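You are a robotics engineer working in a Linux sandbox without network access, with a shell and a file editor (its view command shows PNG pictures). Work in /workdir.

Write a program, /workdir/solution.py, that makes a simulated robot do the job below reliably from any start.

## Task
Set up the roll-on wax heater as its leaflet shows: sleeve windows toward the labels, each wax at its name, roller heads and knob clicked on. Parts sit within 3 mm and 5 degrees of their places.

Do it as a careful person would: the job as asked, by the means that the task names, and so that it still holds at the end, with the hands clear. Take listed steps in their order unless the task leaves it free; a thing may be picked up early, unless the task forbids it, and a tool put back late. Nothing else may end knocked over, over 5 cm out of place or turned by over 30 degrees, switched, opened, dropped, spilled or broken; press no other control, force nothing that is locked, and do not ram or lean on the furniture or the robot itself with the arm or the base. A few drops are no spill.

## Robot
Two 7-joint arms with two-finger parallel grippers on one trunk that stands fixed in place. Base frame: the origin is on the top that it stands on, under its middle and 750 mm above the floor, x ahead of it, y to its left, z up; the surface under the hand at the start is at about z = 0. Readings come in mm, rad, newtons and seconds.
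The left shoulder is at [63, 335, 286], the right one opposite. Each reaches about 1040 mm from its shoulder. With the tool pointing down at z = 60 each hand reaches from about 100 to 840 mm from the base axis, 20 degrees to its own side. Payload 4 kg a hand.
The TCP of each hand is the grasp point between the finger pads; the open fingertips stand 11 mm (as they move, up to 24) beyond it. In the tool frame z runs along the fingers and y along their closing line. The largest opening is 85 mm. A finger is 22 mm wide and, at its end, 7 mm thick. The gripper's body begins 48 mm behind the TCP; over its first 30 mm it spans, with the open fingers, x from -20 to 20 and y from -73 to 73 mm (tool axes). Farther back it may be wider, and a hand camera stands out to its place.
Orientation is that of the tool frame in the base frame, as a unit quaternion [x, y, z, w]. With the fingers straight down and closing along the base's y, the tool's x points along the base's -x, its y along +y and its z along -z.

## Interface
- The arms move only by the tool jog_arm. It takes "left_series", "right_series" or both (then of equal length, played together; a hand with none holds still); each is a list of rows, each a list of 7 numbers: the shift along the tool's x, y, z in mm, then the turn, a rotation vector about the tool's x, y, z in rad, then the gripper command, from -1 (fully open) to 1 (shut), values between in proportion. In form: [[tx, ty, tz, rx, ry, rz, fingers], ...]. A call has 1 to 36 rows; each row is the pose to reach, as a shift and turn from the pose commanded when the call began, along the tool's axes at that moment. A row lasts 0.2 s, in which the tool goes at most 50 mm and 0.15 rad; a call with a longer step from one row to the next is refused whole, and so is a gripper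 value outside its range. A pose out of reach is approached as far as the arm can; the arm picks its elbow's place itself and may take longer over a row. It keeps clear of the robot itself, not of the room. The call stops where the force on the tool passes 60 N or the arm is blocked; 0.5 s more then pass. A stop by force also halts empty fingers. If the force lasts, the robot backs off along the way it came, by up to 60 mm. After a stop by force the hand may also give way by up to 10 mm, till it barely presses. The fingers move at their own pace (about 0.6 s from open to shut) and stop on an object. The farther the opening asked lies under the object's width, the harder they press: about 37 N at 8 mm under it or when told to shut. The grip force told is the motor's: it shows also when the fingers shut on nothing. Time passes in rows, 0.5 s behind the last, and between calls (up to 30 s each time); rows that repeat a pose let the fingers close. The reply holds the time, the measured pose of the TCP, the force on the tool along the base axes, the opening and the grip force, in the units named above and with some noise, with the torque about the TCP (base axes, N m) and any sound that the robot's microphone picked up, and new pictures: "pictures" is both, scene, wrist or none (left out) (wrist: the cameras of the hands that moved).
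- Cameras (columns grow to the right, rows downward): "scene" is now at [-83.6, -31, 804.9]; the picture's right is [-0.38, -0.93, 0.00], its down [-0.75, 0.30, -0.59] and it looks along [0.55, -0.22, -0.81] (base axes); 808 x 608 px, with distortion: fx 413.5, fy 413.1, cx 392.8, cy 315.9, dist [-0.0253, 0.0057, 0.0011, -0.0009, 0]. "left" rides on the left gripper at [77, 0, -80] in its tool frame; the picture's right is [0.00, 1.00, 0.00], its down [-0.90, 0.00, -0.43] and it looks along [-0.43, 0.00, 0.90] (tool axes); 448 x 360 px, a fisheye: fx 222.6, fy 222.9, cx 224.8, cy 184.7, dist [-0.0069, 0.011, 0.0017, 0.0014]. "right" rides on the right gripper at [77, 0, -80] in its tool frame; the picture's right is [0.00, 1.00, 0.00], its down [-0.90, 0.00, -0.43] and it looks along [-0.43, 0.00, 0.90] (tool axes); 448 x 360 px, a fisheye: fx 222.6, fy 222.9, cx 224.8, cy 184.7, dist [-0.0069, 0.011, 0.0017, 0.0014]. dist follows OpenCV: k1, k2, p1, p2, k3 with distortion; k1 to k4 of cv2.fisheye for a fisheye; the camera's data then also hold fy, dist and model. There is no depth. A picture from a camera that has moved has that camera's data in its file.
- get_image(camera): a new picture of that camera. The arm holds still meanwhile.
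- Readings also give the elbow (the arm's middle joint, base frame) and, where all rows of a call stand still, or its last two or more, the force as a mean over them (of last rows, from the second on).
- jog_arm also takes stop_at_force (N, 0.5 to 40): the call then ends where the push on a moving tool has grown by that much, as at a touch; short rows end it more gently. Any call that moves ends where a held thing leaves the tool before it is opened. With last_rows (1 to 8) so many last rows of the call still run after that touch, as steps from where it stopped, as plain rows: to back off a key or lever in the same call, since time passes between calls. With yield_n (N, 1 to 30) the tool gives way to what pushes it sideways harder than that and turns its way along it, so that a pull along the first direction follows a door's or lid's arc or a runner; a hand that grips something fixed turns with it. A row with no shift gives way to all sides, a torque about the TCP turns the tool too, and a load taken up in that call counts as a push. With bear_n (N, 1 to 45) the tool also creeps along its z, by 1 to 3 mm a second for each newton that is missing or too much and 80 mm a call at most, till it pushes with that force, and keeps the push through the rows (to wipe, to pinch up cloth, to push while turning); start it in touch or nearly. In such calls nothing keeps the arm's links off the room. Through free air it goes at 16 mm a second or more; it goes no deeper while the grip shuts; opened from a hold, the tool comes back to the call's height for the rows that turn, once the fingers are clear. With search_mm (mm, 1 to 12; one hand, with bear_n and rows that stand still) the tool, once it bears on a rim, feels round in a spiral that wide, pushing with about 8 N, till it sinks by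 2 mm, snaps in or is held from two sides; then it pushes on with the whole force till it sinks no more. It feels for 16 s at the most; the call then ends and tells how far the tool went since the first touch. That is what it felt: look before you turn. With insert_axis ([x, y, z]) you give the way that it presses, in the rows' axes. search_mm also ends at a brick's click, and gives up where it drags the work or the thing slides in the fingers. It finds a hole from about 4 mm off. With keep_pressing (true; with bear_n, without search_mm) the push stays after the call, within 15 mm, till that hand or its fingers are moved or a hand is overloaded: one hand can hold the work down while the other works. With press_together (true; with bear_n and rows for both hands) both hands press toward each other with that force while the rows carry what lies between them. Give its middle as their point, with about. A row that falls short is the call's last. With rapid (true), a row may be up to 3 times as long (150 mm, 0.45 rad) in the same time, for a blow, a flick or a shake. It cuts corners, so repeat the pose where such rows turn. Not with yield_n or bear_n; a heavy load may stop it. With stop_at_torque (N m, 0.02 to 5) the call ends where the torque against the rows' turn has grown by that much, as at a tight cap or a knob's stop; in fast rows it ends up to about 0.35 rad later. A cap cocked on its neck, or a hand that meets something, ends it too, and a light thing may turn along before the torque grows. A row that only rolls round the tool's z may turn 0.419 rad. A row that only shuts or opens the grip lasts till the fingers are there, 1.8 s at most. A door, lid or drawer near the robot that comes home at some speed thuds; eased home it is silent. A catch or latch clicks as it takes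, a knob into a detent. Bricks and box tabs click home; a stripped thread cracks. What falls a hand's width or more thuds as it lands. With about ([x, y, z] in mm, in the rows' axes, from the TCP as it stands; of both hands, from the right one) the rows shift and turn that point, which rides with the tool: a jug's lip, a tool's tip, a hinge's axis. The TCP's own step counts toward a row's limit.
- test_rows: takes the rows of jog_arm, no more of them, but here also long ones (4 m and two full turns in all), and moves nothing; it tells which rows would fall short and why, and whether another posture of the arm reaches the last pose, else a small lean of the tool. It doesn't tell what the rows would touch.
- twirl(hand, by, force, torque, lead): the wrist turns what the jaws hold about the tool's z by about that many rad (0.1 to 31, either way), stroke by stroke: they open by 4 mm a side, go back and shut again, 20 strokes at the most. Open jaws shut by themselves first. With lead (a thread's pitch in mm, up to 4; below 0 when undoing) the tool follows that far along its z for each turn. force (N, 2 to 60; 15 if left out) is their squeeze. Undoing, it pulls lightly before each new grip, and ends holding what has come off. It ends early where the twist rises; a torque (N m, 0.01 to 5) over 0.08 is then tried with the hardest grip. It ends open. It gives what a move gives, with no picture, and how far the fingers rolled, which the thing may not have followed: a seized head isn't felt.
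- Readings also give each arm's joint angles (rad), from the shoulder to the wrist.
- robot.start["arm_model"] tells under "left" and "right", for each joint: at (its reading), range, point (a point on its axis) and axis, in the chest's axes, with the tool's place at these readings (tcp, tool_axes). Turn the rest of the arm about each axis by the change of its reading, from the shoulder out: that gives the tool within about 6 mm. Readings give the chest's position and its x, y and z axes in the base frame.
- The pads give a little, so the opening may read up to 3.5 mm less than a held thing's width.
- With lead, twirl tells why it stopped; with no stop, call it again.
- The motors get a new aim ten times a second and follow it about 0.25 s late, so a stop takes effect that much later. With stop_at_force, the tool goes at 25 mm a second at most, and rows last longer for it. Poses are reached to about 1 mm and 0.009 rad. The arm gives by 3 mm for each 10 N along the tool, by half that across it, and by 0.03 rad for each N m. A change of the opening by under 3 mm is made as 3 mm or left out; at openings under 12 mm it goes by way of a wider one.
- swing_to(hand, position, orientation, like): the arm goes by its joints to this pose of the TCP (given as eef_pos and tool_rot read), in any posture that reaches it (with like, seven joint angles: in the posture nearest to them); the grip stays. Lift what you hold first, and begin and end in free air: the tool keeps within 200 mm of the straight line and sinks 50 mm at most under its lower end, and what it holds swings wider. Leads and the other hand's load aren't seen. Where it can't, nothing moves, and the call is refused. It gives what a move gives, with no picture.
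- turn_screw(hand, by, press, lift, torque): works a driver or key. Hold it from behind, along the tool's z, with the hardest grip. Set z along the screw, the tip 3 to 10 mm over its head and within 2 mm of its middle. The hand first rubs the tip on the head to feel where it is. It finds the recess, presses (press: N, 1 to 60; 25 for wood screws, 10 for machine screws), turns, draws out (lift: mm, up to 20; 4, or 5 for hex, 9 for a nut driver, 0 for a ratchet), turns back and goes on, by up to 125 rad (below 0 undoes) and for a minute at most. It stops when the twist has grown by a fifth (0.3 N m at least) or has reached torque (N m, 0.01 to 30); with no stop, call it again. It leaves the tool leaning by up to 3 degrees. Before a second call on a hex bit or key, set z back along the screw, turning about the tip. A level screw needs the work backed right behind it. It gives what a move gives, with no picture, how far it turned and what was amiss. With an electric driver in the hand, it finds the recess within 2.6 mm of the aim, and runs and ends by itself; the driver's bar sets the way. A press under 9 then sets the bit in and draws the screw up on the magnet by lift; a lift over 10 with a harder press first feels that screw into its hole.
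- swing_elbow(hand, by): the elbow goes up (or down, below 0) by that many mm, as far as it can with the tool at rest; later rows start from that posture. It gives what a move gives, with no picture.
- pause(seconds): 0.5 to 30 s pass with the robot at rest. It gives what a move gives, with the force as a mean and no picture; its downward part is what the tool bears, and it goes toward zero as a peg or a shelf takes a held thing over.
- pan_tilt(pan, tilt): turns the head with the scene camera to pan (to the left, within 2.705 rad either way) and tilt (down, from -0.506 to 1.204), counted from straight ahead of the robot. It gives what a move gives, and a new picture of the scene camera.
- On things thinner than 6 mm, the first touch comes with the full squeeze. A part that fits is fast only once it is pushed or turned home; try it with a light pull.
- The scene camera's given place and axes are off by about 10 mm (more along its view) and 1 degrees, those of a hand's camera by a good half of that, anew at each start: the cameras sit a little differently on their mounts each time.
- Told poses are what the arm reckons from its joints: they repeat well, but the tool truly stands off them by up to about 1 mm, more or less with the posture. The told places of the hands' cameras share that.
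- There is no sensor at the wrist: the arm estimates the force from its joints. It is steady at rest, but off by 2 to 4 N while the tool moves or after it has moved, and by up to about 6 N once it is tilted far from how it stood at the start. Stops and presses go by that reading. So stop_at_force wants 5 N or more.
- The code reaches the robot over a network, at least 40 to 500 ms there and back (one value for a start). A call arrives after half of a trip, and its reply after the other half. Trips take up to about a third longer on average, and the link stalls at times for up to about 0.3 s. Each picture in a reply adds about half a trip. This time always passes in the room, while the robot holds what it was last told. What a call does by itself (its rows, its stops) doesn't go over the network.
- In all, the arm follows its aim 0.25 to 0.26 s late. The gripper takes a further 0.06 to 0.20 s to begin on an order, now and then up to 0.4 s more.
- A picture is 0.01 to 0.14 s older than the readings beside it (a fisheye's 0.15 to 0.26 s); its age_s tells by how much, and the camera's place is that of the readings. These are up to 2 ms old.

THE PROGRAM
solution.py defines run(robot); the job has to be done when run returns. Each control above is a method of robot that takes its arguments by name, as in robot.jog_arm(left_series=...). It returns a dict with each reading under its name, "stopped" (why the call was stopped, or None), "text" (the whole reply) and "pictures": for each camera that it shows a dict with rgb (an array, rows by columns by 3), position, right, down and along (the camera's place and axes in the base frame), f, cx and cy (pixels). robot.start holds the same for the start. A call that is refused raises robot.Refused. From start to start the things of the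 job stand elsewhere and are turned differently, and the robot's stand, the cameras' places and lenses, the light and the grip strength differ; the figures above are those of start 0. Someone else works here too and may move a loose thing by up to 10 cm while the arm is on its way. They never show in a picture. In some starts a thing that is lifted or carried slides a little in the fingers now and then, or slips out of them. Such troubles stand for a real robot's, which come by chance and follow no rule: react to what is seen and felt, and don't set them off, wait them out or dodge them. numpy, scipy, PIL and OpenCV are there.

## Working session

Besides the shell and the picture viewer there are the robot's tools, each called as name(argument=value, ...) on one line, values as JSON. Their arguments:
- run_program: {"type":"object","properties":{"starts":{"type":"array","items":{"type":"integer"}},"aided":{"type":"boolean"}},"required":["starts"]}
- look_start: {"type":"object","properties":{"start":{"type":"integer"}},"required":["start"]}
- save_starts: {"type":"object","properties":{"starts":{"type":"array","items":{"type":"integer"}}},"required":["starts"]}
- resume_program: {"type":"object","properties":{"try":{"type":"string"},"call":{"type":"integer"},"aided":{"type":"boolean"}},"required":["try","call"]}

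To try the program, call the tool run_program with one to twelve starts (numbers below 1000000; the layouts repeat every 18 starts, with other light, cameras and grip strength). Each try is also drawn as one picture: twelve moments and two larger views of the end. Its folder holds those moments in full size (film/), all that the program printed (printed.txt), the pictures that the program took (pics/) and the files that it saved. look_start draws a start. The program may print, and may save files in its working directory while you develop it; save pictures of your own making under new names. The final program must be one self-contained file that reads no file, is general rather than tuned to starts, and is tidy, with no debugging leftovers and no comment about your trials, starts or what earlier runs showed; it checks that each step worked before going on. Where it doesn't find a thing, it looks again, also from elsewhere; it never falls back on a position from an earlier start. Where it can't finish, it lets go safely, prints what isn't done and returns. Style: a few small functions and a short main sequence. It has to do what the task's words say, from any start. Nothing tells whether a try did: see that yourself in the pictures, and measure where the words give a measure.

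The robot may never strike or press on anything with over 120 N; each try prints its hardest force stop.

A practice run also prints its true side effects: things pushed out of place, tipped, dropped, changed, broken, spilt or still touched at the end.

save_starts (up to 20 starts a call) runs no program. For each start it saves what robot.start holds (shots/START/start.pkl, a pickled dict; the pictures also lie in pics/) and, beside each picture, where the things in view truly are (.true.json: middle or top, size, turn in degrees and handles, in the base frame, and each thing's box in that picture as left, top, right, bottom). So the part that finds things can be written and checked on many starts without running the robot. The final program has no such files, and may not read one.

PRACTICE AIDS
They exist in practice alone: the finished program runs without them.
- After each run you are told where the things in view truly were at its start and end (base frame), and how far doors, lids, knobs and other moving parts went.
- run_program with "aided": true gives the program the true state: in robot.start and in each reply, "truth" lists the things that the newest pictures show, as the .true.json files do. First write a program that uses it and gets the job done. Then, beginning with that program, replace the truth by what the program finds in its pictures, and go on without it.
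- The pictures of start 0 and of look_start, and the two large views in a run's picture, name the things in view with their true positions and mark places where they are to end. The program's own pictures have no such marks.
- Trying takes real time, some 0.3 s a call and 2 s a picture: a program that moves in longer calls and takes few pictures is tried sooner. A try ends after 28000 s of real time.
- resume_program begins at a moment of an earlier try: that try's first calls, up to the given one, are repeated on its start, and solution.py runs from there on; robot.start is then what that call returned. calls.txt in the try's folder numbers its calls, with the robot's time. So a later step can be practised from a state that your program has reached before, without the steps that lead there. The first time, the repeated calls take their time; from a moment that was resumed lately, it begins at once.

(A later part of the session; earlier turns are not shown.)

```bash
cd /workdir && cat build.sh && wc -l src/*.py dev/log.py && cat src/a_geometry.py src/b_shapes.py
```

```text
#!/bin/sh
cd /workdir && cat src/*.py dev/log.py > solution.py && python3 -m py_compile solution.py && echo built
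  103 src/a_geometry.py
  121 src/b_shapes.py
  326 src/c_vision.py
  169 src/d_arm.py
  314 src/e_bench.py
  180 src/f_plan.py
  413 src/g_job.py
   26 dev/log.py
 1652 total
"""Sets up the roll-on wax heater in the leaflet's order: knob, sleeves, cartridges, heads, covers.

Every thing is a small solid model whose edges are fitted to the hand cameras' pictures.
Lengths are in mm, angles in rad; a pose is a 4 x 4 matrix in the base frame.
"""
from collections import namedtuple
from functools import cache, cached_property
from itertools import permutations, product

import cv2
import numpy as np
from numpy.linalg import inv, norm
from scipy.optimize import least_squares
from scipy.spatial.transform import Rotation

X, Y, Z = np.eye(3)
PI = np.pi
NOTHING = np.empty((0, 4, 4))


class Trouble(Exception):
    """A step did not work; the message says what was seen or felt."""


# ---------------------------------------------------------------- geometry

def unit(v):
    return v / np.maximum(norm(v, axis=-1, keepdims=True), 1e-9)


def dot(a, b):
    return np.sum(a * b, axis=-1)


def compass(count):
    """So many level directions, evenly spread."""
    angles = np.arange(count) * 2 * PI / count
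    return np.c_[np.cos(angles), np.sin(angles), 0 * angles]


def pose(shift=(0, 0, 0), turn=(0, 0, 0)):
    """One pose, or an array of them, from shifts and rotation vectors."""
    shift, turn = np.broadcast_arrays(np.array(shift, float), np.array(turn, float))
    T = np.tile(np.eye(4), shift.shape[:-1] + (1, 1))
    T[..., :3, :3] = Rotation.from_rotvec(turn.reshape(-1, 3).copy()).as_matrix().reshape(shift.shape + (3,))
    T[..., :3, 3] = shift
    return T


def frame(x, y, z, origin):
    """The pose (or poses) with these axes and this origin."""
    top = np.stack(np.broadcast_arrays(x, y, z, origin), -1)
    return np.concatenate([top, np.broadcast_to([0., 0, 0, 1], top.shape[:-2] + (1, 4))], -2)


def between(A, B):
    """The shift and turn that lead from pose A to pose B, in A's axes."""
    T = inv(A) @ B
    return np.concatenate([T[..., :3, 3], Rotation.from_matrix(T[..., :3, :3]).as_rotvec()], -1)


def place(T, points):
    return points @ T[:3, :3].T + T[:3, 3]


def raised(T, by):
    return pose(np.multiply.outer(by, Z)) @ T


def block(xs, ys, zs):
    """A box between these bounds, as the matrix that maps the cube -1..1 onto it."""
    bounds = np.sort(np.array([xs, ys, zs], float))
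    return frame(*np.diag(bounds[:, 1] - bounds[:, 0]) / 2, bounds.mean(1))


def grown(blocks, by):
    out = blocks.copy()
    out[..., :3, :3] *= np.maximum(1 + by / norm(out[..., :3, :3], axis=-2, keepdims=True), .01)
    return out


def clearance(moving, fixed, enough=30):
    """For each row of moving blocks, a lower bound of its distance from the fixed blocks."""
    span = abs(moving[..., :3, :3]).sum(-1)[:, :, None] + abs(fixed[:, :3, :3]).sum(-1)
    apart = (abs(moving[:, :, None, :3, 3] - fixed[:, :3, 3]) - span).max(-1)
    row, i, j = np.nonzero(apart < enough)
    a, b = moving[row, i, :3].swapaxes(1, 2), fixed[j, :3].swapaxes(1, 2)
    crossed = np.cross(a[:, :3, None], b[:, None, :3]).reshape(-1, 9, 3) + 1e-4 * Z
    axes = unit(np.concatenate([a[:, :3], b[:, :3], crossed], 1)).swapaxes(1, 2)
    gaps = abs((a[:, 3:] - b[:, 3:]) @ axes)[:, 0] - abs(a[:, :3] @ axes).sum(1) - abs(b[:, :3] @ axes).sum(1)
    least = np.full(len(moving), float(enough))
    np.minimum.at(least, row, gaps.max(1))
    return least


def crossed_by(points, eye, blocks):
    """Which of the blocks (rows) lie between each point (columns) and the eye."""
    into = inv(blocks)
    start = points @ into[:, :3, :3].swapaxes(1, 2) + into[:, None, :3, 3]
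    way = (into[:, :3, :3] @ eye + into[:, :3, 3])[:, None] - start + 1e-9
    low, high = (-1 - start) / way, (1 - start) / way
    return np.minimum(np.maximum(low, high).min(2), 1) > np.maximum(np.minimum(low, high).max(2), 0)


# ---------------------------------------------------------------- models of the things

HUES = {"honey": (37, 20, .16), "rose": (340, 24, .13), "aloe": (128, 28, .13), "violet": (278, 30, .07),
        "teal": (172, 18, .25)}         # hue and its tolerance in degrees, least saturation
COLOURS = [*HUES, "wax", "grey", "ink", "dark"]         # "dark" means darker than what lies around it
FRONT, BACK, UNDER = pose(turn=PI / 2 * X), pose(turn=-PI / 2 * X), pose(turn=PI * X)
WAXES = ("honey", "rose", "aloe")
POCKETS = (-105, -20, 65)               # along the dock; the labels lie before them
BOARD_TOP = 8.


def rectangle(length, width, x=0, y=0):
    return np.array([(-1, -1), (1, -1), (1, 1), (-1, 1)]) * (length / 2, width / 2) + (x, y)


def circle(diameter, x=0, y=0):
    return compass(16)[:, :2] * diameter / 2 / np.cos(PI / 16) + (x, y)


def prism(outline, low, high, colour, chamfer=0., at=np.eye(4)):
    """The edges and the block of a solid; where low equals high, the edges of a flat patch."""
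    corners = np.c_[outline, np.zeros(len(outline))]
    ahead = np.roll(corners, -1, 0)
    outward = unit(np.cross(ahead - corners, Z))
    style, edges = "patch" if low == high else "sharp" if len(outline) == 4 else "round", []
    for a, b, out, before in zip(corners, ahead, outward, np.roll(outward, 1, 0)):
        edges.append((a + high * Z, b + high * Z, Z, out))
        if low < high:
            edges += [(a + low * Z, b + low * Z, -Z, out), (a + low * Z, a + high * Z, before, out)]
    edges = [(*place(at, np.array([a, b])), at[:3, :3] @ m, at[:3, :3] @ n, chamfer, style, COLOURS.index(colour))
             for a, b, m, n in edges]
    return edges, at @ block(*zip(outline.min(0), outline.max(0)), (low, high)) if low < high else None


class Shape:
    """A thing's solid blocks, and points sampled along its edges. Its origin is the middle of its foot."""

    def __init__(self, spacing, *pieces):
        rows, blocks = [], []
        for edges, solid in pieces:
            blocks += [] if solid is None else [solid]
            for a, b, m, n, chamfer, style, colour in edges:
                length, inset = norm(b - a), 1 + chamfer
                count = max(int(length / spacing), 1)
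                rows += [(a + unit(b - a) * (inset + (length - 2 * inset) * (k + .5) / count), unit(b - a), m, n,
                          chamfer, style, colour, len(blocks) - 1) for k in range(count)]
        (self.points, self.along, self.face, self.other_face, self.chamfer, self.style, self.colour,
         self.owner) = map(np.array, zip(*rows))
        self.blocks = np.array(blocks)
        self.middle = self.blocks[0, :3, 3]
        self.size = 2 * norm(self.blocks[0, :3, :3], axis=0)

    def outline(self, eye):
        """The edge points as they look from the eye, the way into their faces, their slack, and which show."""
        sight = unit(eye - self.points)
        a, b = dot(sight, self.face), dot(sight, self.other_face)
        patch, swap = self.style == "patch", ((b > a) & (self.style != "patch"))[:, None]
        shown, averted = np.where(swap, self.other_face, self.face), np.where(swap, self.face, self.other_face)
        crease = (np.minimum(a, b) > 0) & ~patch
        wide = self.chamfer > .012 * norm(eye - self.points, axis=1)    # such a chamfer shows as two lines
        share = np.where(crease, np.where(wide, np.arange(len(a)) % 2, .5), a + b > 0)[:, None]
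        points = self.points - self.chamfer[:, None] * (share * shown + (1 - share) * averted)
        smooth = self.style == "round"
        shows = np.where(smooth, a * b < 0, dot(sight, shown) > .15)
        return points, np.where(smooth[:, None], -shown, -averted), self.chamfer * crease * np.where(wide, .15, .6), shows


def cartridge(wax):
    return Shape(5, prism(rectangle(50, 26), 0, 102, wax, .7),
                 prism(rectangle(36, 34, 0, 50), 13, 13, "grey", at=FRONT),
                 prism(rectangle(36, 34, 0, -50), 13, 13, "grey", at=BACK),
                 prism(rectangle(35.5, 13.5), 102, 110, wax))


SHEET = pose(turn=np.radians(62) * X)   # the leaflet's face; on it, the rows (from, to, height) of print and of paper
PRINTED = [(-195, -60, 288), (-40, 105, 288), (-190, -115, 194), (-95, -35, 168), (15, 85, 178), (115, 185, 175),
           (120, 170, 208), (-185, -115, 38), (-85, -15, 36), (15, 85, 62), (115, 190, 65)]
BLANK = [(-190, -110, 232), (-90, -10, 234), (10, 190, 238), (-190, -120, 158), (10, 90, 148), (110, 190, 148),
         (-170, -50, 112), (10, 190, 112), (-190, 0, 10), (10, 90, 24), (110, 190, 28)]
SHAPES = {
    "dock": Shape(6, prism(rectangle(310, 90), 0, 36, "violet", 3),
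                  *(prism(rectangle(63, 39, x, 8), 36, 36, "dark") for x in POCKETS),
                  *(prism(rectangle(56, 22, x, -27), 36.2, 36.2, "wax") for x in POCKETS)),
    "board": Shape(20, prism(rectangle(760, 200), 0, BOARD_TOP, "grey")),
    "leaflet": Shape(99, prism(rectangle(436, 312, 0, 150), -100, 8, "grey", at=SHEET),
                     prism(rectangle(436, 210, 0, 97), 0, 10, "grey")),
    "knob": Shape(2.8, prism(circle(29.6), 0, 16.5, "dark"), prism(circle(26), 19, 19, "grey"),
                  prism(rectangle(6, 6), 0, 0, "dark", at=UNDER)),
    "sleeve": Shape(5, prism(rectangle(62, 38), 0, 88, "grey", 3), prism(rectangle(51, 27), 88, 88, "dark"),
                    prism(rectangle(18, 42, 0, 52), 19, 19, "dark", at=FRONT)),
    **{wax: cartridge(wax) for wax in WAXES},
    "head": Shape(4, prism(rectangle(56, 32), 0, 12, "grey", 1.8),
                  prism(rectangle(36.5, 14.5), 0, 0, "dark", at=UNDER),
                  prism(rectangle(48, 22), 12, 22, "grey"),
                  prism(circle(12, 0, 23), -22, 22, "grey", at=frame(Y, Z, X, 0 * X))),
    "cover": Shape(4, prism(rectangle(56, 32), 0, 24, "violet", 2.2), prism(rectangle(49, 23), 0, 0, "dark", at=UNDER)),
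}
PARTS = [kind for kind in SHAPES if kind not in ("dock", "board", "leaflet")]
RESTS = [0 * X, PI / 2 * X, PI / 2 * Y]                 # standing, on the broad side, on the narrow side
LEANS = [(Rotation.from_rotvec(lean * X) * Rotation.from_rotvec(np.arange(6)[:, None] * PI / 6 * Z)).as_rotvec()
         for lean in np.arange(-1.25, 1.6, .25) if lean]    # propped on something: for each slope, six rolls


class Thing:
    """Something on the table: its kind, where it is, and the views that show it there."""

    def __init__(self, kind, where, views=(), score=0.):
        self.kind, self.shape, self.pose, self.views = kind, SHAPES[kind], where, list(views)
        self.score = score              # how well the views bear it out; 0 once it is lost
        self.holders = []               # what it was put into
        self.tries = 0                  # how often it was chosen for a move

    @property
    def blocks(self):
        return self.pose @ self.shape.blocks

    @property
    def middle(self):
        return place(self.pose, self.shape.middle)
```

```bash
cd /workdir && cat src/c_vision.py
```

```text
# ---------------------------------------------------------------- seeing

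NEUTRAL = .4                            # the support of an edge that tells neither for nor against a model
WIDE = (8, 6, 5, 4, 3, 2, 2, 1.5)       # how many pixels a fit reaches out, round by round, from a rough start


def ramp(value, low, high):
    return np.clip((value - low) / (high - low), 0, 1)


class View:
    """A picture with its camera; for a hand camera also the arm, whose fingers hide a part of it."""

    def __init__(self, picture, arm=None):
        self.picture, self.arm = picture, arm
        self.told = frame(*(np.array(picture[key], float) for key in ("right", "down", "along", "position")))
        self.fingers = NOTHING
        if arm:
            self.fingers = arm.pose @ grown(hand_blocks(arm.gap, fingertip(arm.gap))[:9], 1)

    @property
    def pose(self):
        return self.told @ self.arm.mount if self.arm else self.told

    @cached_property
    def image(self):
        """The picture, smoothed, with its greys made neutral and its brightness made alike."""
        rgb = cv2.GaussianBlur(self.picture["rgb"].astype(np.float32), (0, 0), .6)
        greys = rgb[(rgb.min(2) > 60) & (rgb.max(2) < 245) & (rgb.min(2) > .72 * rgb.max(2))]
        return rgb / (np.median(greys / greys.mean(1, keepdims=True), 0) * np.percentile(greys, 75)).astype(np.float32)

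    @cached_property
    def colours(self):
        """How well each pixel suits each of the COLOURS; glare suits any light colour in part."""
        hue, saturation, value = cv2.split(cv2.cvtColor(cv2.GaussianBlur(self.image, (0, 0), .7), cv2.COLOR_RGB2HSV))
        glare = ramp(self.picture["rgb"].min(2), 235, 250)
        tints = [ramp(abs((hue - middle + 180) % 360 - 180), 1.3 * spread, .8 * spread) * ramp(value, .1, .2)
                 * ramp(saturation, .6 * least, 1.4 * least) for middle, spread, least in HUES.values()]
        grey = np.maximum(1 - np.max(tints, 0), glare)
        pale = value * (1 - saturation)
        ink = ramp(pale / (cv2.morphologyEx(pale, cv2.MORPH_CLOSE, np.ones((31, 31))) + .01), .88, .6)
        tints = np.maximum([*tints, np.max(tints[:len(WAXES)], 0)], .7 * glare)
        return (255 * np.array([*tints, grey, ink, np.ones_like(grey)])).astype(np.uint8)

    def project(self, points):
        """Pixel coordinates of points in the base frame."""
        lens, T = self.picture, self.pose
        x, y, z = np.moveaxis((points - T[:3, 3]) @ T[:3, :3], -1, 0)
        side, k = np.hypot(x, y) + 1e-9, lens["dist"]
        if lens["model"] == "fisheye":
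            angle = np.arctan2(side, z)
            scale = angle * np.polyval([*k[::-1], 1], angle ** 2) / side
        else:
            slope = side / np.maximum(z, .5 * side)
            scale = slope * np.polyval([k[1], k[0], 1], slope ** 2) / side
        return np.stack([lens["f"] * scale * x + lens["cx"], lens["fy"] * scale * y + lens["cy"]], -1)

    def sees(self, points, blockers):
        """Which points are in the picture with neither the fingers nor a blocker before them."""
        pixels, (rows, columns) = self.project(points), self.image.shape[:2]
        off_middle = abs(pixels - (columns / 2, rows / 2))
        inside = (off_middle < (columns / 2 - 5, rows / 2 - 5)).all(1) & (norm(off_middle, axis=1) < .49 * columns)
        eye, blockers = self.pose[:3, 3], np.concatenate([self.fingers, blockers])
        way, to_block = points.mean(0) - eye, blockers[:, :3, 3] - eye
        off_line = norm(to_block - np.clip(to_block @ way / (way @ way), 0, 1)[:, None] * way, axis=1)
        near = off_line < norm(blockers[:, :3, :3], axis=(1, 2)) + norm(points - points.mean(0), axis=1).max()
        return inside & ~crossed_by(points, eye, blockers[near]).any(0)


def match_edges(view, shape, T, reach, blockers):
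    """Looks for the model's edges within reach pixels of where they should be.

    Gives for each edge point that shows: its place, the pixels that it moves across its edge for
    each mm, whether it bounds a flat patch, the offset of the edge found, a weight for fitting,
    and the support (0 to 1) for it.
    """
    eye = place(inv(T), view.pose[:3, 3])
    points, inward, slack, shows = shape.outline(eye)
    others = np.arange(len(shape.blocks))[:, None] != shape.owner
    shows &= ~(crossed_by(points, eye, grown(shape.blocks, -1)) & others).any(0)
    points = place(T, points)
    shows &= view.sees(points, blockers)
    if not shows.any():
        return np.empty((0, 3)), np.empty((0, 3)), *np.empty((4, 0))
    points, colour = points[shows], shape.colour[shows]
    pixels = view.project(points)
    jacobian = (view.project(points[:, None] + .1 * np.eye(3)) - pixels[:, None]) / .1
    along, inward = (np.einsum("nk,nkp->np", v[shows] @ T[:3, :3].T, jacobian) for v in (shape.along, inward))
    along = unit(along)
    across = along[:, ::-1] * (1, -1)
    across *= np.where(dot(across, inward) > 0, -1, 1)[:, None]

    steps = np.arange(-2 * reach - 6, 2 * reach + 5) / 2
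    line = pixels[:, None] + steps[:, None] * across[:, None]
    left, middle, right = (cv2.remap(view.image, (line + k * along[:, None]).astype(np.float32), None, cv2.INTER_CUBIC)
                           for k in (-1.2, 0, 1.2))
    profile = (left + middle + right) / 3
    rise = profile[:, 6:] - profile[:, 4:-2]
    slope, skew = norm(rise, axis=2), norm(right - left, axis=2)[:, 5:-1] / 2.4
    column, row = np.clip(line[:, 1:-5].round().astype(int), 0, np.array(view.image.shape[1::-1]) - 1).transpose(2, 0, 1)
    suits = view.colours[colour[:, None], row, column] / 255 * ((colour != COLOURS.index("dark"))[:, None] | (rise.sum(2) > 0))
    quality = (suits * slope ** 2 / (slope ** 2 + 2 * skew ** 2 + .04 ** 2))[:, 1:-1]
    quality *= (slope[:, 1:-1] >= slope[:, 2:]) & (slope[:, 1:-1] > slope[:, :-2])
    steps, each = steps[6:-2], np.arange(len(points))
    best = np.argmax(quality * slope[:, 1:-1] ** .3 * np.exp(-.8 * (steps / reach) ** 2), 1)
    a, b, c = (slope[each, best + k] for k in range(3))
    offset = steps[best] + np.clip(.25 * (a - c) / np.minimum(a - 2 * b + c, -1e-6), -.25, .25)

    gain = np.einsum("nkp,np->nk", jacobian, across)
    spread = .5 ** 2 + (slack[shows] * norm(gain, axis=1)) ** 2
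    weight = quality[each, best] ** 2 * np.minimum(b / .1, 1) / (spread + offset ** 2 * (2 / reach) ** 2) / 4
    support = quality[each, best] * np.exp(-offset ** 2 / (2 * spread + 1.5))
    support[(view.picture["rgb"][row, column].min((1, 2)) > 245)] = NEUTRAL
    return points, gain, shape.style[shows] == "patch", offset, weight, support


def normal_equations(matches, T):
    """Least squares for the shift and turn of the frame T that would carry the points onto their edges.

    Blur makes light shapes look larger and dark ones smaller, so rims and patches may each swell a little.
    """
    points, gain, patch, offset, weight, _ = (np.concatenate(column) for column in zip(*matches))
    rows = np.c_[gain @ T[:3, :3], np.cross(points - T[:3, 3], gain) @ T[:3, :3], patch, 1 - patch]
    matrix, pull = rows.T @ (rows * weight[:, None]), rows.T @ (weight * offset)
    share = matrix[:6, 6:] @ inv(matrix[6:, 6:] + np.eye(2) / .3 ** 2)
    return matrix[:6, :6] - share @ matrix[6:, :6], pull[:6] - share @ pull[6:]


def fit(shape, T, views, blockers, doubt, reaches=(5, 4, 3, 2, 2, 1.5, 1.5), axes=None):
    """Refines a pose; doubt says how far it may be off along and about the axes (the base's by default).

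    Gives the pose and the support of every edge point that shows.
    """
    start = frame(*(np.eye(4) if axes is None else axes)[:3, :3].T, place(T, shape.middle))
    now, attached, firmness = start, inv(start) @ T, 1 / np.array(doubt, float) ** 2
    for reach in reaches:
        matches = [match_edges(view, shape, now @ attached, reach, blockers) for view in views]
        matrix, pull = normal_equations(matches, now)
        step = np.linalg.solve(matrix + np.diag(firmness), pull + firmness * between(now, start))
        now = now @ pose(step[:3], step[3:])
    return now @ attached, np.concatenate([match[-1] for match in matches])


def score(support):
    """The share of a model's edges that the pictures bear out; little where few of them show."""
    return support.sum() / (len(support) + 6)


def merit(fitted):
    return np.sum(fitted[1] - NEUTRAL)


def fit_roughly(shape, T, view, blockers):
    """Fits a large thing to one view whose camera may be well off its told place, from several starts if need be."""
    fits = []
    for shift in sorted(product(range(-28, 29, 14), range(-28, 29, 14), [0]), key=norm):
        fits.append(fit(shape, T @ pose(shift), [view], blockers, (12, 12, 12, .03, .03, .03), WIDE))
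        if score(fits[-1][1]) > .65:
            break
    return max(fits, key=merit)


class Plan:
    """Views redrawn as level maps at any height: what lies at that height agrees among them."""
    CELL, PAD = 2.5, 44

    def __init__(self, views, middle, radius, blockers):
        self.views, self.blockers, self.layers, self.pooled = views, blockers, {}, {}
        count = int(2 * radius / self.CELL / 8) + 1
        self.size, self.corner = 8 * count, np.array(middle[:2]) - radius
        nodes = (8 * np.arange(count) + 3.5) * self.CELL
        self.nodes = np.stack(np.meshgrid(nodes, nodes), -1) + self.corner

    def layer(self, height):
        """Maps of the edges (as vectors at twice their normal's angle) and of the colours."""
        if height not in self.layers:
            points = np.dstack([self.nodes, np.full(self.nodes.shape[:2], height)])
            total = np.zeros((self.size, self.size, 2 + len(COLOURS)), np.float32)
            for view in self.views:
                sight = view.pose[:3, 3] - points
                weight = view.sees(points.reshape(-1, 3), self.blockers).reshape(points.shape[:2])
                weight = weight * ramp(unit(sight)[..., 2], .4, .8) * (400 / norm(sight, axis=2).clip(300)) ** 2
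                weight, pixels = (cv2.resize(np.float32(m), total.shape[:2]) for m in (weight, view.project(points)))
                image = cv2.remap(view.image, pixels, None, cv2.INTER_LINEAR)
                dx, dy = (cv2.Sobel(image, -1, *order, scale=1 / 8) for order in ((1, 0), (0, 1)))
                xx, yy, xy = (cv2.transform(m, np.ones((1, 3))) for m in (dx * dx, dy * dy, dx * dy))
                tints = [cv2.remap(m, pixels, None, cv2.INTER_LINEAR) / np.float32(255) for m in view.colours]
                total += cv2.merge([m * weight for m in (*(np.array([xx - yy, 2 * xy]) / (xx + yy + .05 ** 2)), *tints)])
            self.layers[height] = np.float16(total / (total[..., -1:] + .15)).transpose(2, 0, 1)
        return self.layers[height]

    def sums(self, points, channels, weights, pool):
        """For each shift on the level, the weighted sum of the layers' channels at the shifted points."""
        size, total = self.size // pool, 0
        stride = 2 if pool == 1 else 1
        for (x, y, z), channel, weight in zip(points, channels, weights):
            key = round(z / 6 / pool) * 6 * pool, channel, pool
            if key not in self.pooled:
                shrunk = cv2.resize(np.float32(self.layer(key[0])[channel]), (size, size), interpolation=cv2.INTER_AREA)
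                self.pooled[key] = np.pad(shrunk, self.PAD)
            column, row = (round(v / self.CELL / pool) + self.PAD for v in (x, y))
            total = total + float(weight) * self.pooled[key][row:row + size:stride, column:column + size:stride]
        return total

    def summits(self, merits, poses, least, count):
        """The poses shifted to the highest summits of their maps of merit."""
        best, which = -1, 0
        for i, merits_of_one in enumerate(merits):
            best, which = np.maximum(best, merits_of_one), np.where(merits_of_one > best, i, which)
        rows, columns = np.nonzero((best == cv2.dilate(best, np.ones((7, 7)))) & (best > least))
        cell = self.CELL * (self.size // len(best))
        spots = np.c_[columns, rows] * cell + (cell > 2 * self.CELL) * (cell - self.CELL) / 2 + self.corner
        return [pose((*spots[i], 0)) @ poses[which[rows[i], columns[i]]] for i in np.argsort(-best[rows, columns])[:count]]

    def merits(self, shape, T, pool):
        """How well the edges and colours suit a shape at the pose T, for each shift on the level."""
        points, inward, _, shows = shape.outline(place(inv(T), 1e4 * Z))
        along = shape.along @ T[:3, :3].T
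        keep = np.flatnonzero(shows & (abs(along[:, 2]) < .85))
        keep = keep[::len(keep) // 70 + 1]
        on_edge, within = (place(T, p[keep]) for p in (points, points + 4 * inward))
        doubled, ones = 2 * np.arctan2(along[keep, 1], along[keep, 0]), np.ones(len(keep), int)
        edges = self.sums(on_edge, 0 * ones, -np.cos(doubled), pool) + self.sums(on_edge, ones, -np.sin(doubled), pool)
        return edges * self.sums(within, 2 + shape.colour[keep], ones, pool) / len(keep) ** 2

    def peaks(self, shape, rests, count, pool=1):
        """The likeliest poses of a shape that lies as in one of the rests, shifted and turned by up to half a turn."""
        yaws = np.arange(0, PI, pool * min(6 / shape.size.max(), .14))
        poses = (pose(turn=yaws[:, None] * Z)[:, None] @ np.array(rests)).reshape(-1, 4, 4)
        return self.summits((self.merits(shape, T, pool) for T in poses), poses, .04, count)

    def leaflet(self):
        """The leaflet's pose, told by the pattern of its print; None where that does not show."""
        points = place(SHEET, np.array([(x, y, 0) for a, b, y in PRINTED + BLANK for x in np.linspace(a, b, 4)]))
        weights = np.repeat([1, -2], len(points) // 2) * 2 / len(points)
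        poses, ink = pose(turn=np.arange(0, 2 * PI, .03)[:, None] * Z), [2 + COLOURS.index("ink")] * len(points)
        return next(iter(self.summits((self.sums(place(T, points), ink, weights, 4) for T in poses), poses, .24, 1)), None)


def resting(shape, turn, ground):
    """The pose of a shape that is turned so and rests on the ground, its middle over the origin."""
    T = pose(turn=turn) @ pose(-shape.middle)
    return raised(T, ground - place(T, shape.points)[:, 2].min())


def calibrate(arm, dock, views, blockers):
    """Finds from views of the dock how the hand camera sits on its mount, and with that the dock's pose."""
    arm_error = np.diag([.3, .3, .3, .001, .001, .001]) ** 2
    for rough in (True, False):
        sightings = []
        for view in views:
            T, support = (fit_roughly(dock.shape, dock.pose, view, blockers) if rough else
                          fit(dock.shape, dock.pose, [view], blockers, (10, 10, 10, .03, .03, .03), (3, 2, 1.5, 1.5)))
            if score(support) > .45 and support.sum() > 50:
                matrix, _ = normal_equations([match_edges(view, dock.shape, T, 1.5, blockers)], T)
                sightings.append((view.told, inv(view.pose) @ T, np.linalg.cholesky(inv(inv(matrix + .001 * np.eye(6)) + arm_error)).T))
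        if len(sightings) < 3:
            raise Trouble(f"the {arm.side} camera shows the dock too poorly")

        def misfit(x):
            mount, where = pose(x[:3], x[3:6]), dock.pose @ pose(x[6:9], x[9:])
            return np.r_[x[:3] / 4, x[3:6] / .01, (where[2, 3] - BOARD_TOP) / .7, where[:2, 2] / .003,
                         np.ravel([root @ between(told @ mount @ seen, where) for told, seen, root in sightings])]

        x = least_squares(misfit, np.zeros(12), x_scale=np.tile([1, 1, 1, .003, .003, .003], 2)).x
        arm.mount, dock.pose = pose(x[:3], x[3:6]), dock.pose @ pose(x[6:9], x[9:])
    dock.views = views


def best_views(views, thing, blockers, count=4):
    """The nearest views that show most of a thing."""
    points = place(thing.pose, thing.shape.points[::9])
    showing = [view for view in views if view.sees(points, blockers).mean() > .6]
    return sorted(showing, key=lambda view: norm(view.pose[:3, 3] - thing.middle))[:count]


def settle(thing, views, blockers):
    """Fits a part to the views every way round, and keeps the way that they bear out best."""
    shape, doubt = thing.shape, (8, 8, 6 if len(views) > 1 else 1, .2, .2, .2)
    T, _ = fit(shape, thing.pose, views, blockers, doubt)
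    turns = (0 * X, PI * X, PI * Y, PI * Z) if thing.kind == "sleeve" else (0 * X, PI * X)
    ways = [T @ pose(shape.middle, turn) @ pose(-shape.middle) for turn in turns]
    thing.pose, support = max((fit(shape, way, views, blockers, doubt, (4, 3, 2, 1.5, 1.5)) for way in ways), key=merit)
    thing.views, thing.score = views, score(support)
    return thing


def jiggle(thing, blockers):
    """Shifts a doubtful part along its axes and fits it anew, for as long as that clearly raises its score."""
    while .35 < thing.score < .7:
        tries = [settle(Thing(thing.kind, thing.pose @ pose(shift * thing.shape.size ** .5)), thing.views, blockers)
                 for shift in 1.5 * np.r_[np.eye(3), -np.eye(3)]]
        best = max(tries, key=lambda other: other.score)
        if best.score < thing.score + .04:
            break
        thing.pose, thing.score = best.pose, best.score
    return thing


def lay_flat(thing, ground, blockers):
    """Takes a part to lie flat on the ground, unless its views clearly show that it does not."""
    shape, up = thing.shape, thing.pose[:3, abs(thing.pose[2, :3]).argmax()]
    if thing.kind == "knob" and abs(thing.pose[2, 2]) < .7:
        up = Z - thing.pose[:3, 2] * thing.pose[2, 2]
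    turn = Rotation.align_vectors(Z, up * np.sign(up[2]))[0] * Rotation.from_matrix(thing.pose[:3, :3])
    flat = pose(thing.middle * (1, 1, 0)) @ resting(shape, turn.as_rotvec(), ground)
    flat, support = fit(shape, flat, thing.views, blockers, (5, 5, .3, .003, .003, .1))
    if score(support) > thing.score - .04:
        thing.pose, thing.score = flat, max(thing.score, score(support))


def locate(plan, kinds, rests, ground):
    """Parts of these kinds that the plan's views seem to show lying on the ground in one of these ways."""
    found = []
    for kind, turns in product(dict.fromkeys(kinds), rests):
        shape = SHAPES[kind]
        alike = [resting(shape, turn, ground) for turn in np.reshape(turns, (-1, 3))]
        for T in plan.peaks(shape, alike, 2 * kinds.count(kind) + 1, min(len(alike), 2)):
            thing = Thing(kind, T)
            views = best_views(plan.views, thing, plan.blockers)
            if len(views) >= min(len(plan.views), 2):
                found.append(settle(thing, views, plan.blockers))
    for thing in sorted(found, key=lambda thing: -thing.score)[:len(kinds) + 3]:
        jiggle(thing, plan.blockers)
    return found
```

```bash
cd /workdir && cat src/d_arm.py
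```

```text
# ---------------------------------------------------------------- arms

DOWN = pose(turn=PI * Y)
EYE = np.array([77., 0, -80])           # the hand camera in the tool frame
GAZE = np.array([-.34, 0, .94])         # the middle of its picture's part that the fingers leave free
OPEN = 85.
LEANING = (pose(turn=[0 * X] + [a * way for a in (.2, .4, .6) for way in compass(8)])[:, None]
           @ pose(turn=np.arange(24)[:, None] * PI / 12 * Z) @ DOWN).reshape(-1, 4, 4)     # turns of a hand that points down
TRUNK = np.array([*(pose(turn=k * PI / 8 * Z) @ block((-r, r), (-.2 * r, .2 * r), (0, top))
                    for k in range(8) for r, top in ((48, 52), (36, 100))),
                  block((-112, 73), (-28, 28), (96, 126)),
                  pose((-12, 0, 110), -.17 * Y) @ block((-26, 26), (-22, 22), (0, 760)),
                  block((10, 110), (280, 380), (0, 340)), block((10, 110), (-380, -280), (0, 340))])


def fingertip(gap):
    """How far the fingertips stand beyond the TCP at this opening."""
    return np.sqrt(57 ** 2 - (gap / 2 - 5) ** 2) - 31.9


def hand_blocks(gap, tip):
    """The fingers, the gripper's body, the camera and the wrist, in the tool frame."""
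    fingers = [block((-x, x), (side * gap / 2, side * (gap / 2 + y)), (tip - z0, tip - z1)) for side in (1, -1)
               for x, y, z0, z1 in ((11, 8, 0, 14), (11, 14, 14, 38), (15, 31, 42, 60), (20, 20, 40, 75))]
    return np.array(fingers + [block((-20, 20), (-70, 70), (-100, -48)), block((-40, 40), (-45, 45), (-170, -70)),
                               block((30, 96), (-25, 25), (-130, -72)), block((0, 92), (-48, 48), (-200, -130)),
                               block((-48, 48), (-48, 48), (-355, -170))])


def sweep(A, B, long_way=False, via=()):
    """Poses from A to B, over the spots via, in steps that fit one row each; the roll goes the short or the long way."""
    ends = []
    for T in (A, B):
        lean = unit(np.cross(-Z, T[:3, 2])) * np.arccos(np.clip(-T[2, 2], -1, 1))
        level = pose(turn=-lean) @ T
        ends.append(np.r_[T[2, 3], lean, np.arctan2(-level[1, 0], -level[0, 0])])
    change = ends[1] - ends[0]
    change[4] = (change[4] + PI) % (2 * PI) - PI
    change[4] -= long_way * np.copysign(2 * PI, change[4])
    spots = np.array([A[:2, 3], *via, B[:2, 3]])
    gone = np.r_[0, np.cumsum(norm(np.diff(spots, axis=0), axis=1) + 1e-9)]
    count = int(max(np.hypot(gone[-1], change[0]) / 30, norm(change[1:]) / .1)) + 1
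    shares = np.arange(1, count + 1) / count
    steps = ends[0] + shares[:, None] * change
    x, y = (np.interp(shares * gone[-1], gone, column) for column in spots.T)
    return pose(np.c_[x, y, steps[:, 0]], steps[:, 1:4]) @ pose(turn=steps[:, 4:] * Z) @ DOWN


class Arm:
    """One arm: its last readings, what it can reach, and its moves."""

    def __init__(self, robot, side):
        self.robot, self.side = robot, side
        self.sign = 1 if side == "left" else -1
        self.shoulder = np.array([60., 330 * self.sign, 286])
        self.mount = np.eye(4)          # from the told place of the hand camera to its true one
        self.calibrated = self.parked = self.stuck = self.clicked = False
        self.snags = NOTHING            # blocks at the places where it got stuck
        self.asked_gap = OPEN
        self.load = None                # the thing in the fingers
        self.grip = None                # its pose in the tool frame
        self.read(robot.start)

    def read(self, reply):
        self.reply = reply
        self.pose = pose(reply[self.side + "_eef_pos"], Rotation.from_quat(reply[self.side + "_tool_rot"]).as_rotvec())
        self.gap = reply[self.side + "_finger_gap"]
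        if self.load:
            self.load.pose = self.pose @ self.grip
        return reply

    def posture(self, T):
        """With the elbow up: the wrist's and elbow's places, and the wrist's bend and roll."""
        wrist = T[..., :3, 3] - 309.5 * T[..., :3, 2]
        reach = norm(wrist - self.shoulder, axis=-1, keepdims=True)
        out = (wrist - self.shoulder) / reach
        along = np.clip((421 ** 2 - 314.5 ** 2 + reach ** 2) / (2 * reach), -421, 421)
        elbow = self.shoulder + out * along + unit(Z - out * out[..., 2:]) * np.sqrt(421 ** 2 - along ** 2)
        x, y, z = (dot(unit(wrist - elbow), T[..., :3, axis]) for axis in range(3))
        return wrist, elbow, np.arccos(np.clip(z, -1, 1)), np.arctan2(y, x)

    def strain(self, T):
        """How near a pose lies to the limits of the arm: 0 well within them, 1 at the first."""
        wrist, elbow, bend, roll = self.posture(T)
        out, tool, upper = wrist - self.shoulder, T[..., :3, 3] - self.shoulder, unit(elbow - self.shoulder)
        off_upper_arm = norm(tool - upper * dot(tool, upper).clip(0)[..., None], axis=-1)
        return np.max([(norm(out, axis=-1) - 645) / 80, (345 - norm(out, axis=-1)) / 85,
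                       (260 - norm(out[..., :2], axis=-1)) / 90, (abs(np.arctan2(out[..., 1], out[..., 0])) - 2.2) / .5,
                       (200 - off_upper_arm) / 90, (.6 - bend) / .4, (bend - 1.55) / .4, (abs(roll) - 1.9) / .8, 0 * roll], 0)

    def aloft(self, T, height):
        """The pose lifted to this height, and drawn in as far as the arm's length asks for that."""
        T = raised(T, max(height - T[2, 3], 0))
        out = self.posture(T)[0] - self.shoulder
        excess = norm(out[:2]) - np.sqrt(max(712 ** 2 - out[2] ** 2, 0))
        return pose(-max(excess, 0) * unit(out * (1, 1, 0))) @ T

    def blocks(self, T, hand):
        """The hand's blocks and the two long links, at each of these poses."""
        wrist, elbow, _, _ = self.posture(T)
        side = unit(np.cross(Z, wrist - self.shoulder))
        links = [frame((b - a) / 2, 48 * side, 48 * unit(np.cross(b - a, side)), (a + b) / 2)
                 for a, b in ((elbow, wrist), (.55 * self.shoulder + .45 * elbow, elbow))]
        return np.concatenate([T[:, None] @ hand, np.stack(links, 1)], 1)

    def jog(self, path, gap=None, **options):
        """One call through these poses; returns why it was stopped, or None."""
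        self.asked_gap = self.asked_gap if gap is None else gap
        rows = [[*row, 1 - 2 * self.asked_gap / OPEN] for row in between(self.pose, np.array(path)).tolist()]
        self.parked = False
        reply = self.read(self.robot.jog_arm(**{self.side + "_series": rows}, **options))
        heard = str(reply.get("heard"))
        self.clicked = (self.clicked or "snap" in heard or "click" in heard) and "pop" not in heard
        if self.load and (self.gap < self.asked_gap + 2.5 or "left the tool" in str(reply["stopped"])):
            part, self.load, part.score = self.load, None, 0
            raise Trouble(f"the {part.kind} slipped out of the fingers")
        return reply["stopped"]

    def follow(self, path, gap=None):
        """Goes along a path through free air and comes to rest."""
        path = [*path, path[-1], path[-1]]
        for first in range(0, len(path), 30):
            stretch = path[first:first + 30]
            stopped = self.jog(stretch, gap)
            miss = between(self.pose, stretch[-1])
            if stopped or norm(miss[:3]) > 15 or norm(miss[3:]) > .045 and first + 30 < len(path):
                self.stuck, self.snags = True, np.array([*self.snags[-2:], self.pose @ block(*[(-10, 10)] * 3)])
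                raise Trouble(f"the {self.side} arm stopped on its way: {stopped or 'it fell short'}")
            self.raise_elbow()
        if norm(self.pose[:3, 3] - path[-1][:3, 3]) > 2:
            self.jog(sweep(self.pose, path[-1]))

    def feel(self, goal, force, step=4.):
        """Goes straight toward a pose till something resists with this force; tells whether it did."""
        way = between(self.pose, goal)
        count = min(int(max(norm(way[:3]) / step, norm(way[3:]) / .05)) + 1, 36)
        change = np.arange(1, count + 1)[:, None] / count * way
        if self.jog(self.pose @ pose(change[:, :3], change[:, 3:]), stop_at_force=force):
            return True
        if norm(goal[:3, 3] - self.pose[:3, 3]) > 2.5:
            self.jog([self.pose @ inv(goal) @ self.pose])               # takes back the push that is left
        return False

    def raise_elbow(self):
        sag = self.posture(self.pose)[1] - self.reply[self.side + "_elbow"]
        if norm(sag) > 70 and sag[2] > 5:
            self.read(self.robot.swing_elbow(hand=self.side, by=float(sag[2])))

    def look(self):
        return View(self.robot.get_image(camera=self.side)["pictures"][self.side], self)

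    def park(self):
        """Lifts the hand clear and swings it aside, elbow up."""
        if self.parked:
            return
        self.jog(sweep(self.pose, self.aloft(self.pose, 400))[:36], None if self.load else OPEN)
        aside = pose(self.shoulder + (300, 200 * self.sign, 130), (self.sign * .6 + PI) * Z) @ DOWN
        self.read(self.robot.swing_to(
            hand=self.side, position=aside[:3, 3].tolist(), like=[-.6, .1, 0, 1.6, 0, 1.4, 0],
            orientation=Rotation.from_matrix(aside[:3, :3]).as_quat().tolist()))
        self.parked = True

    def untwist(self):
        """Starts afresh from the side if it got stuck, or if the upper arm has rolled over toward its limits."""
        if self.stuck or abs(self.reply[self.side + "_joint angles"][2]) > 1.5:
            self.stuck = False
            self.park()
```

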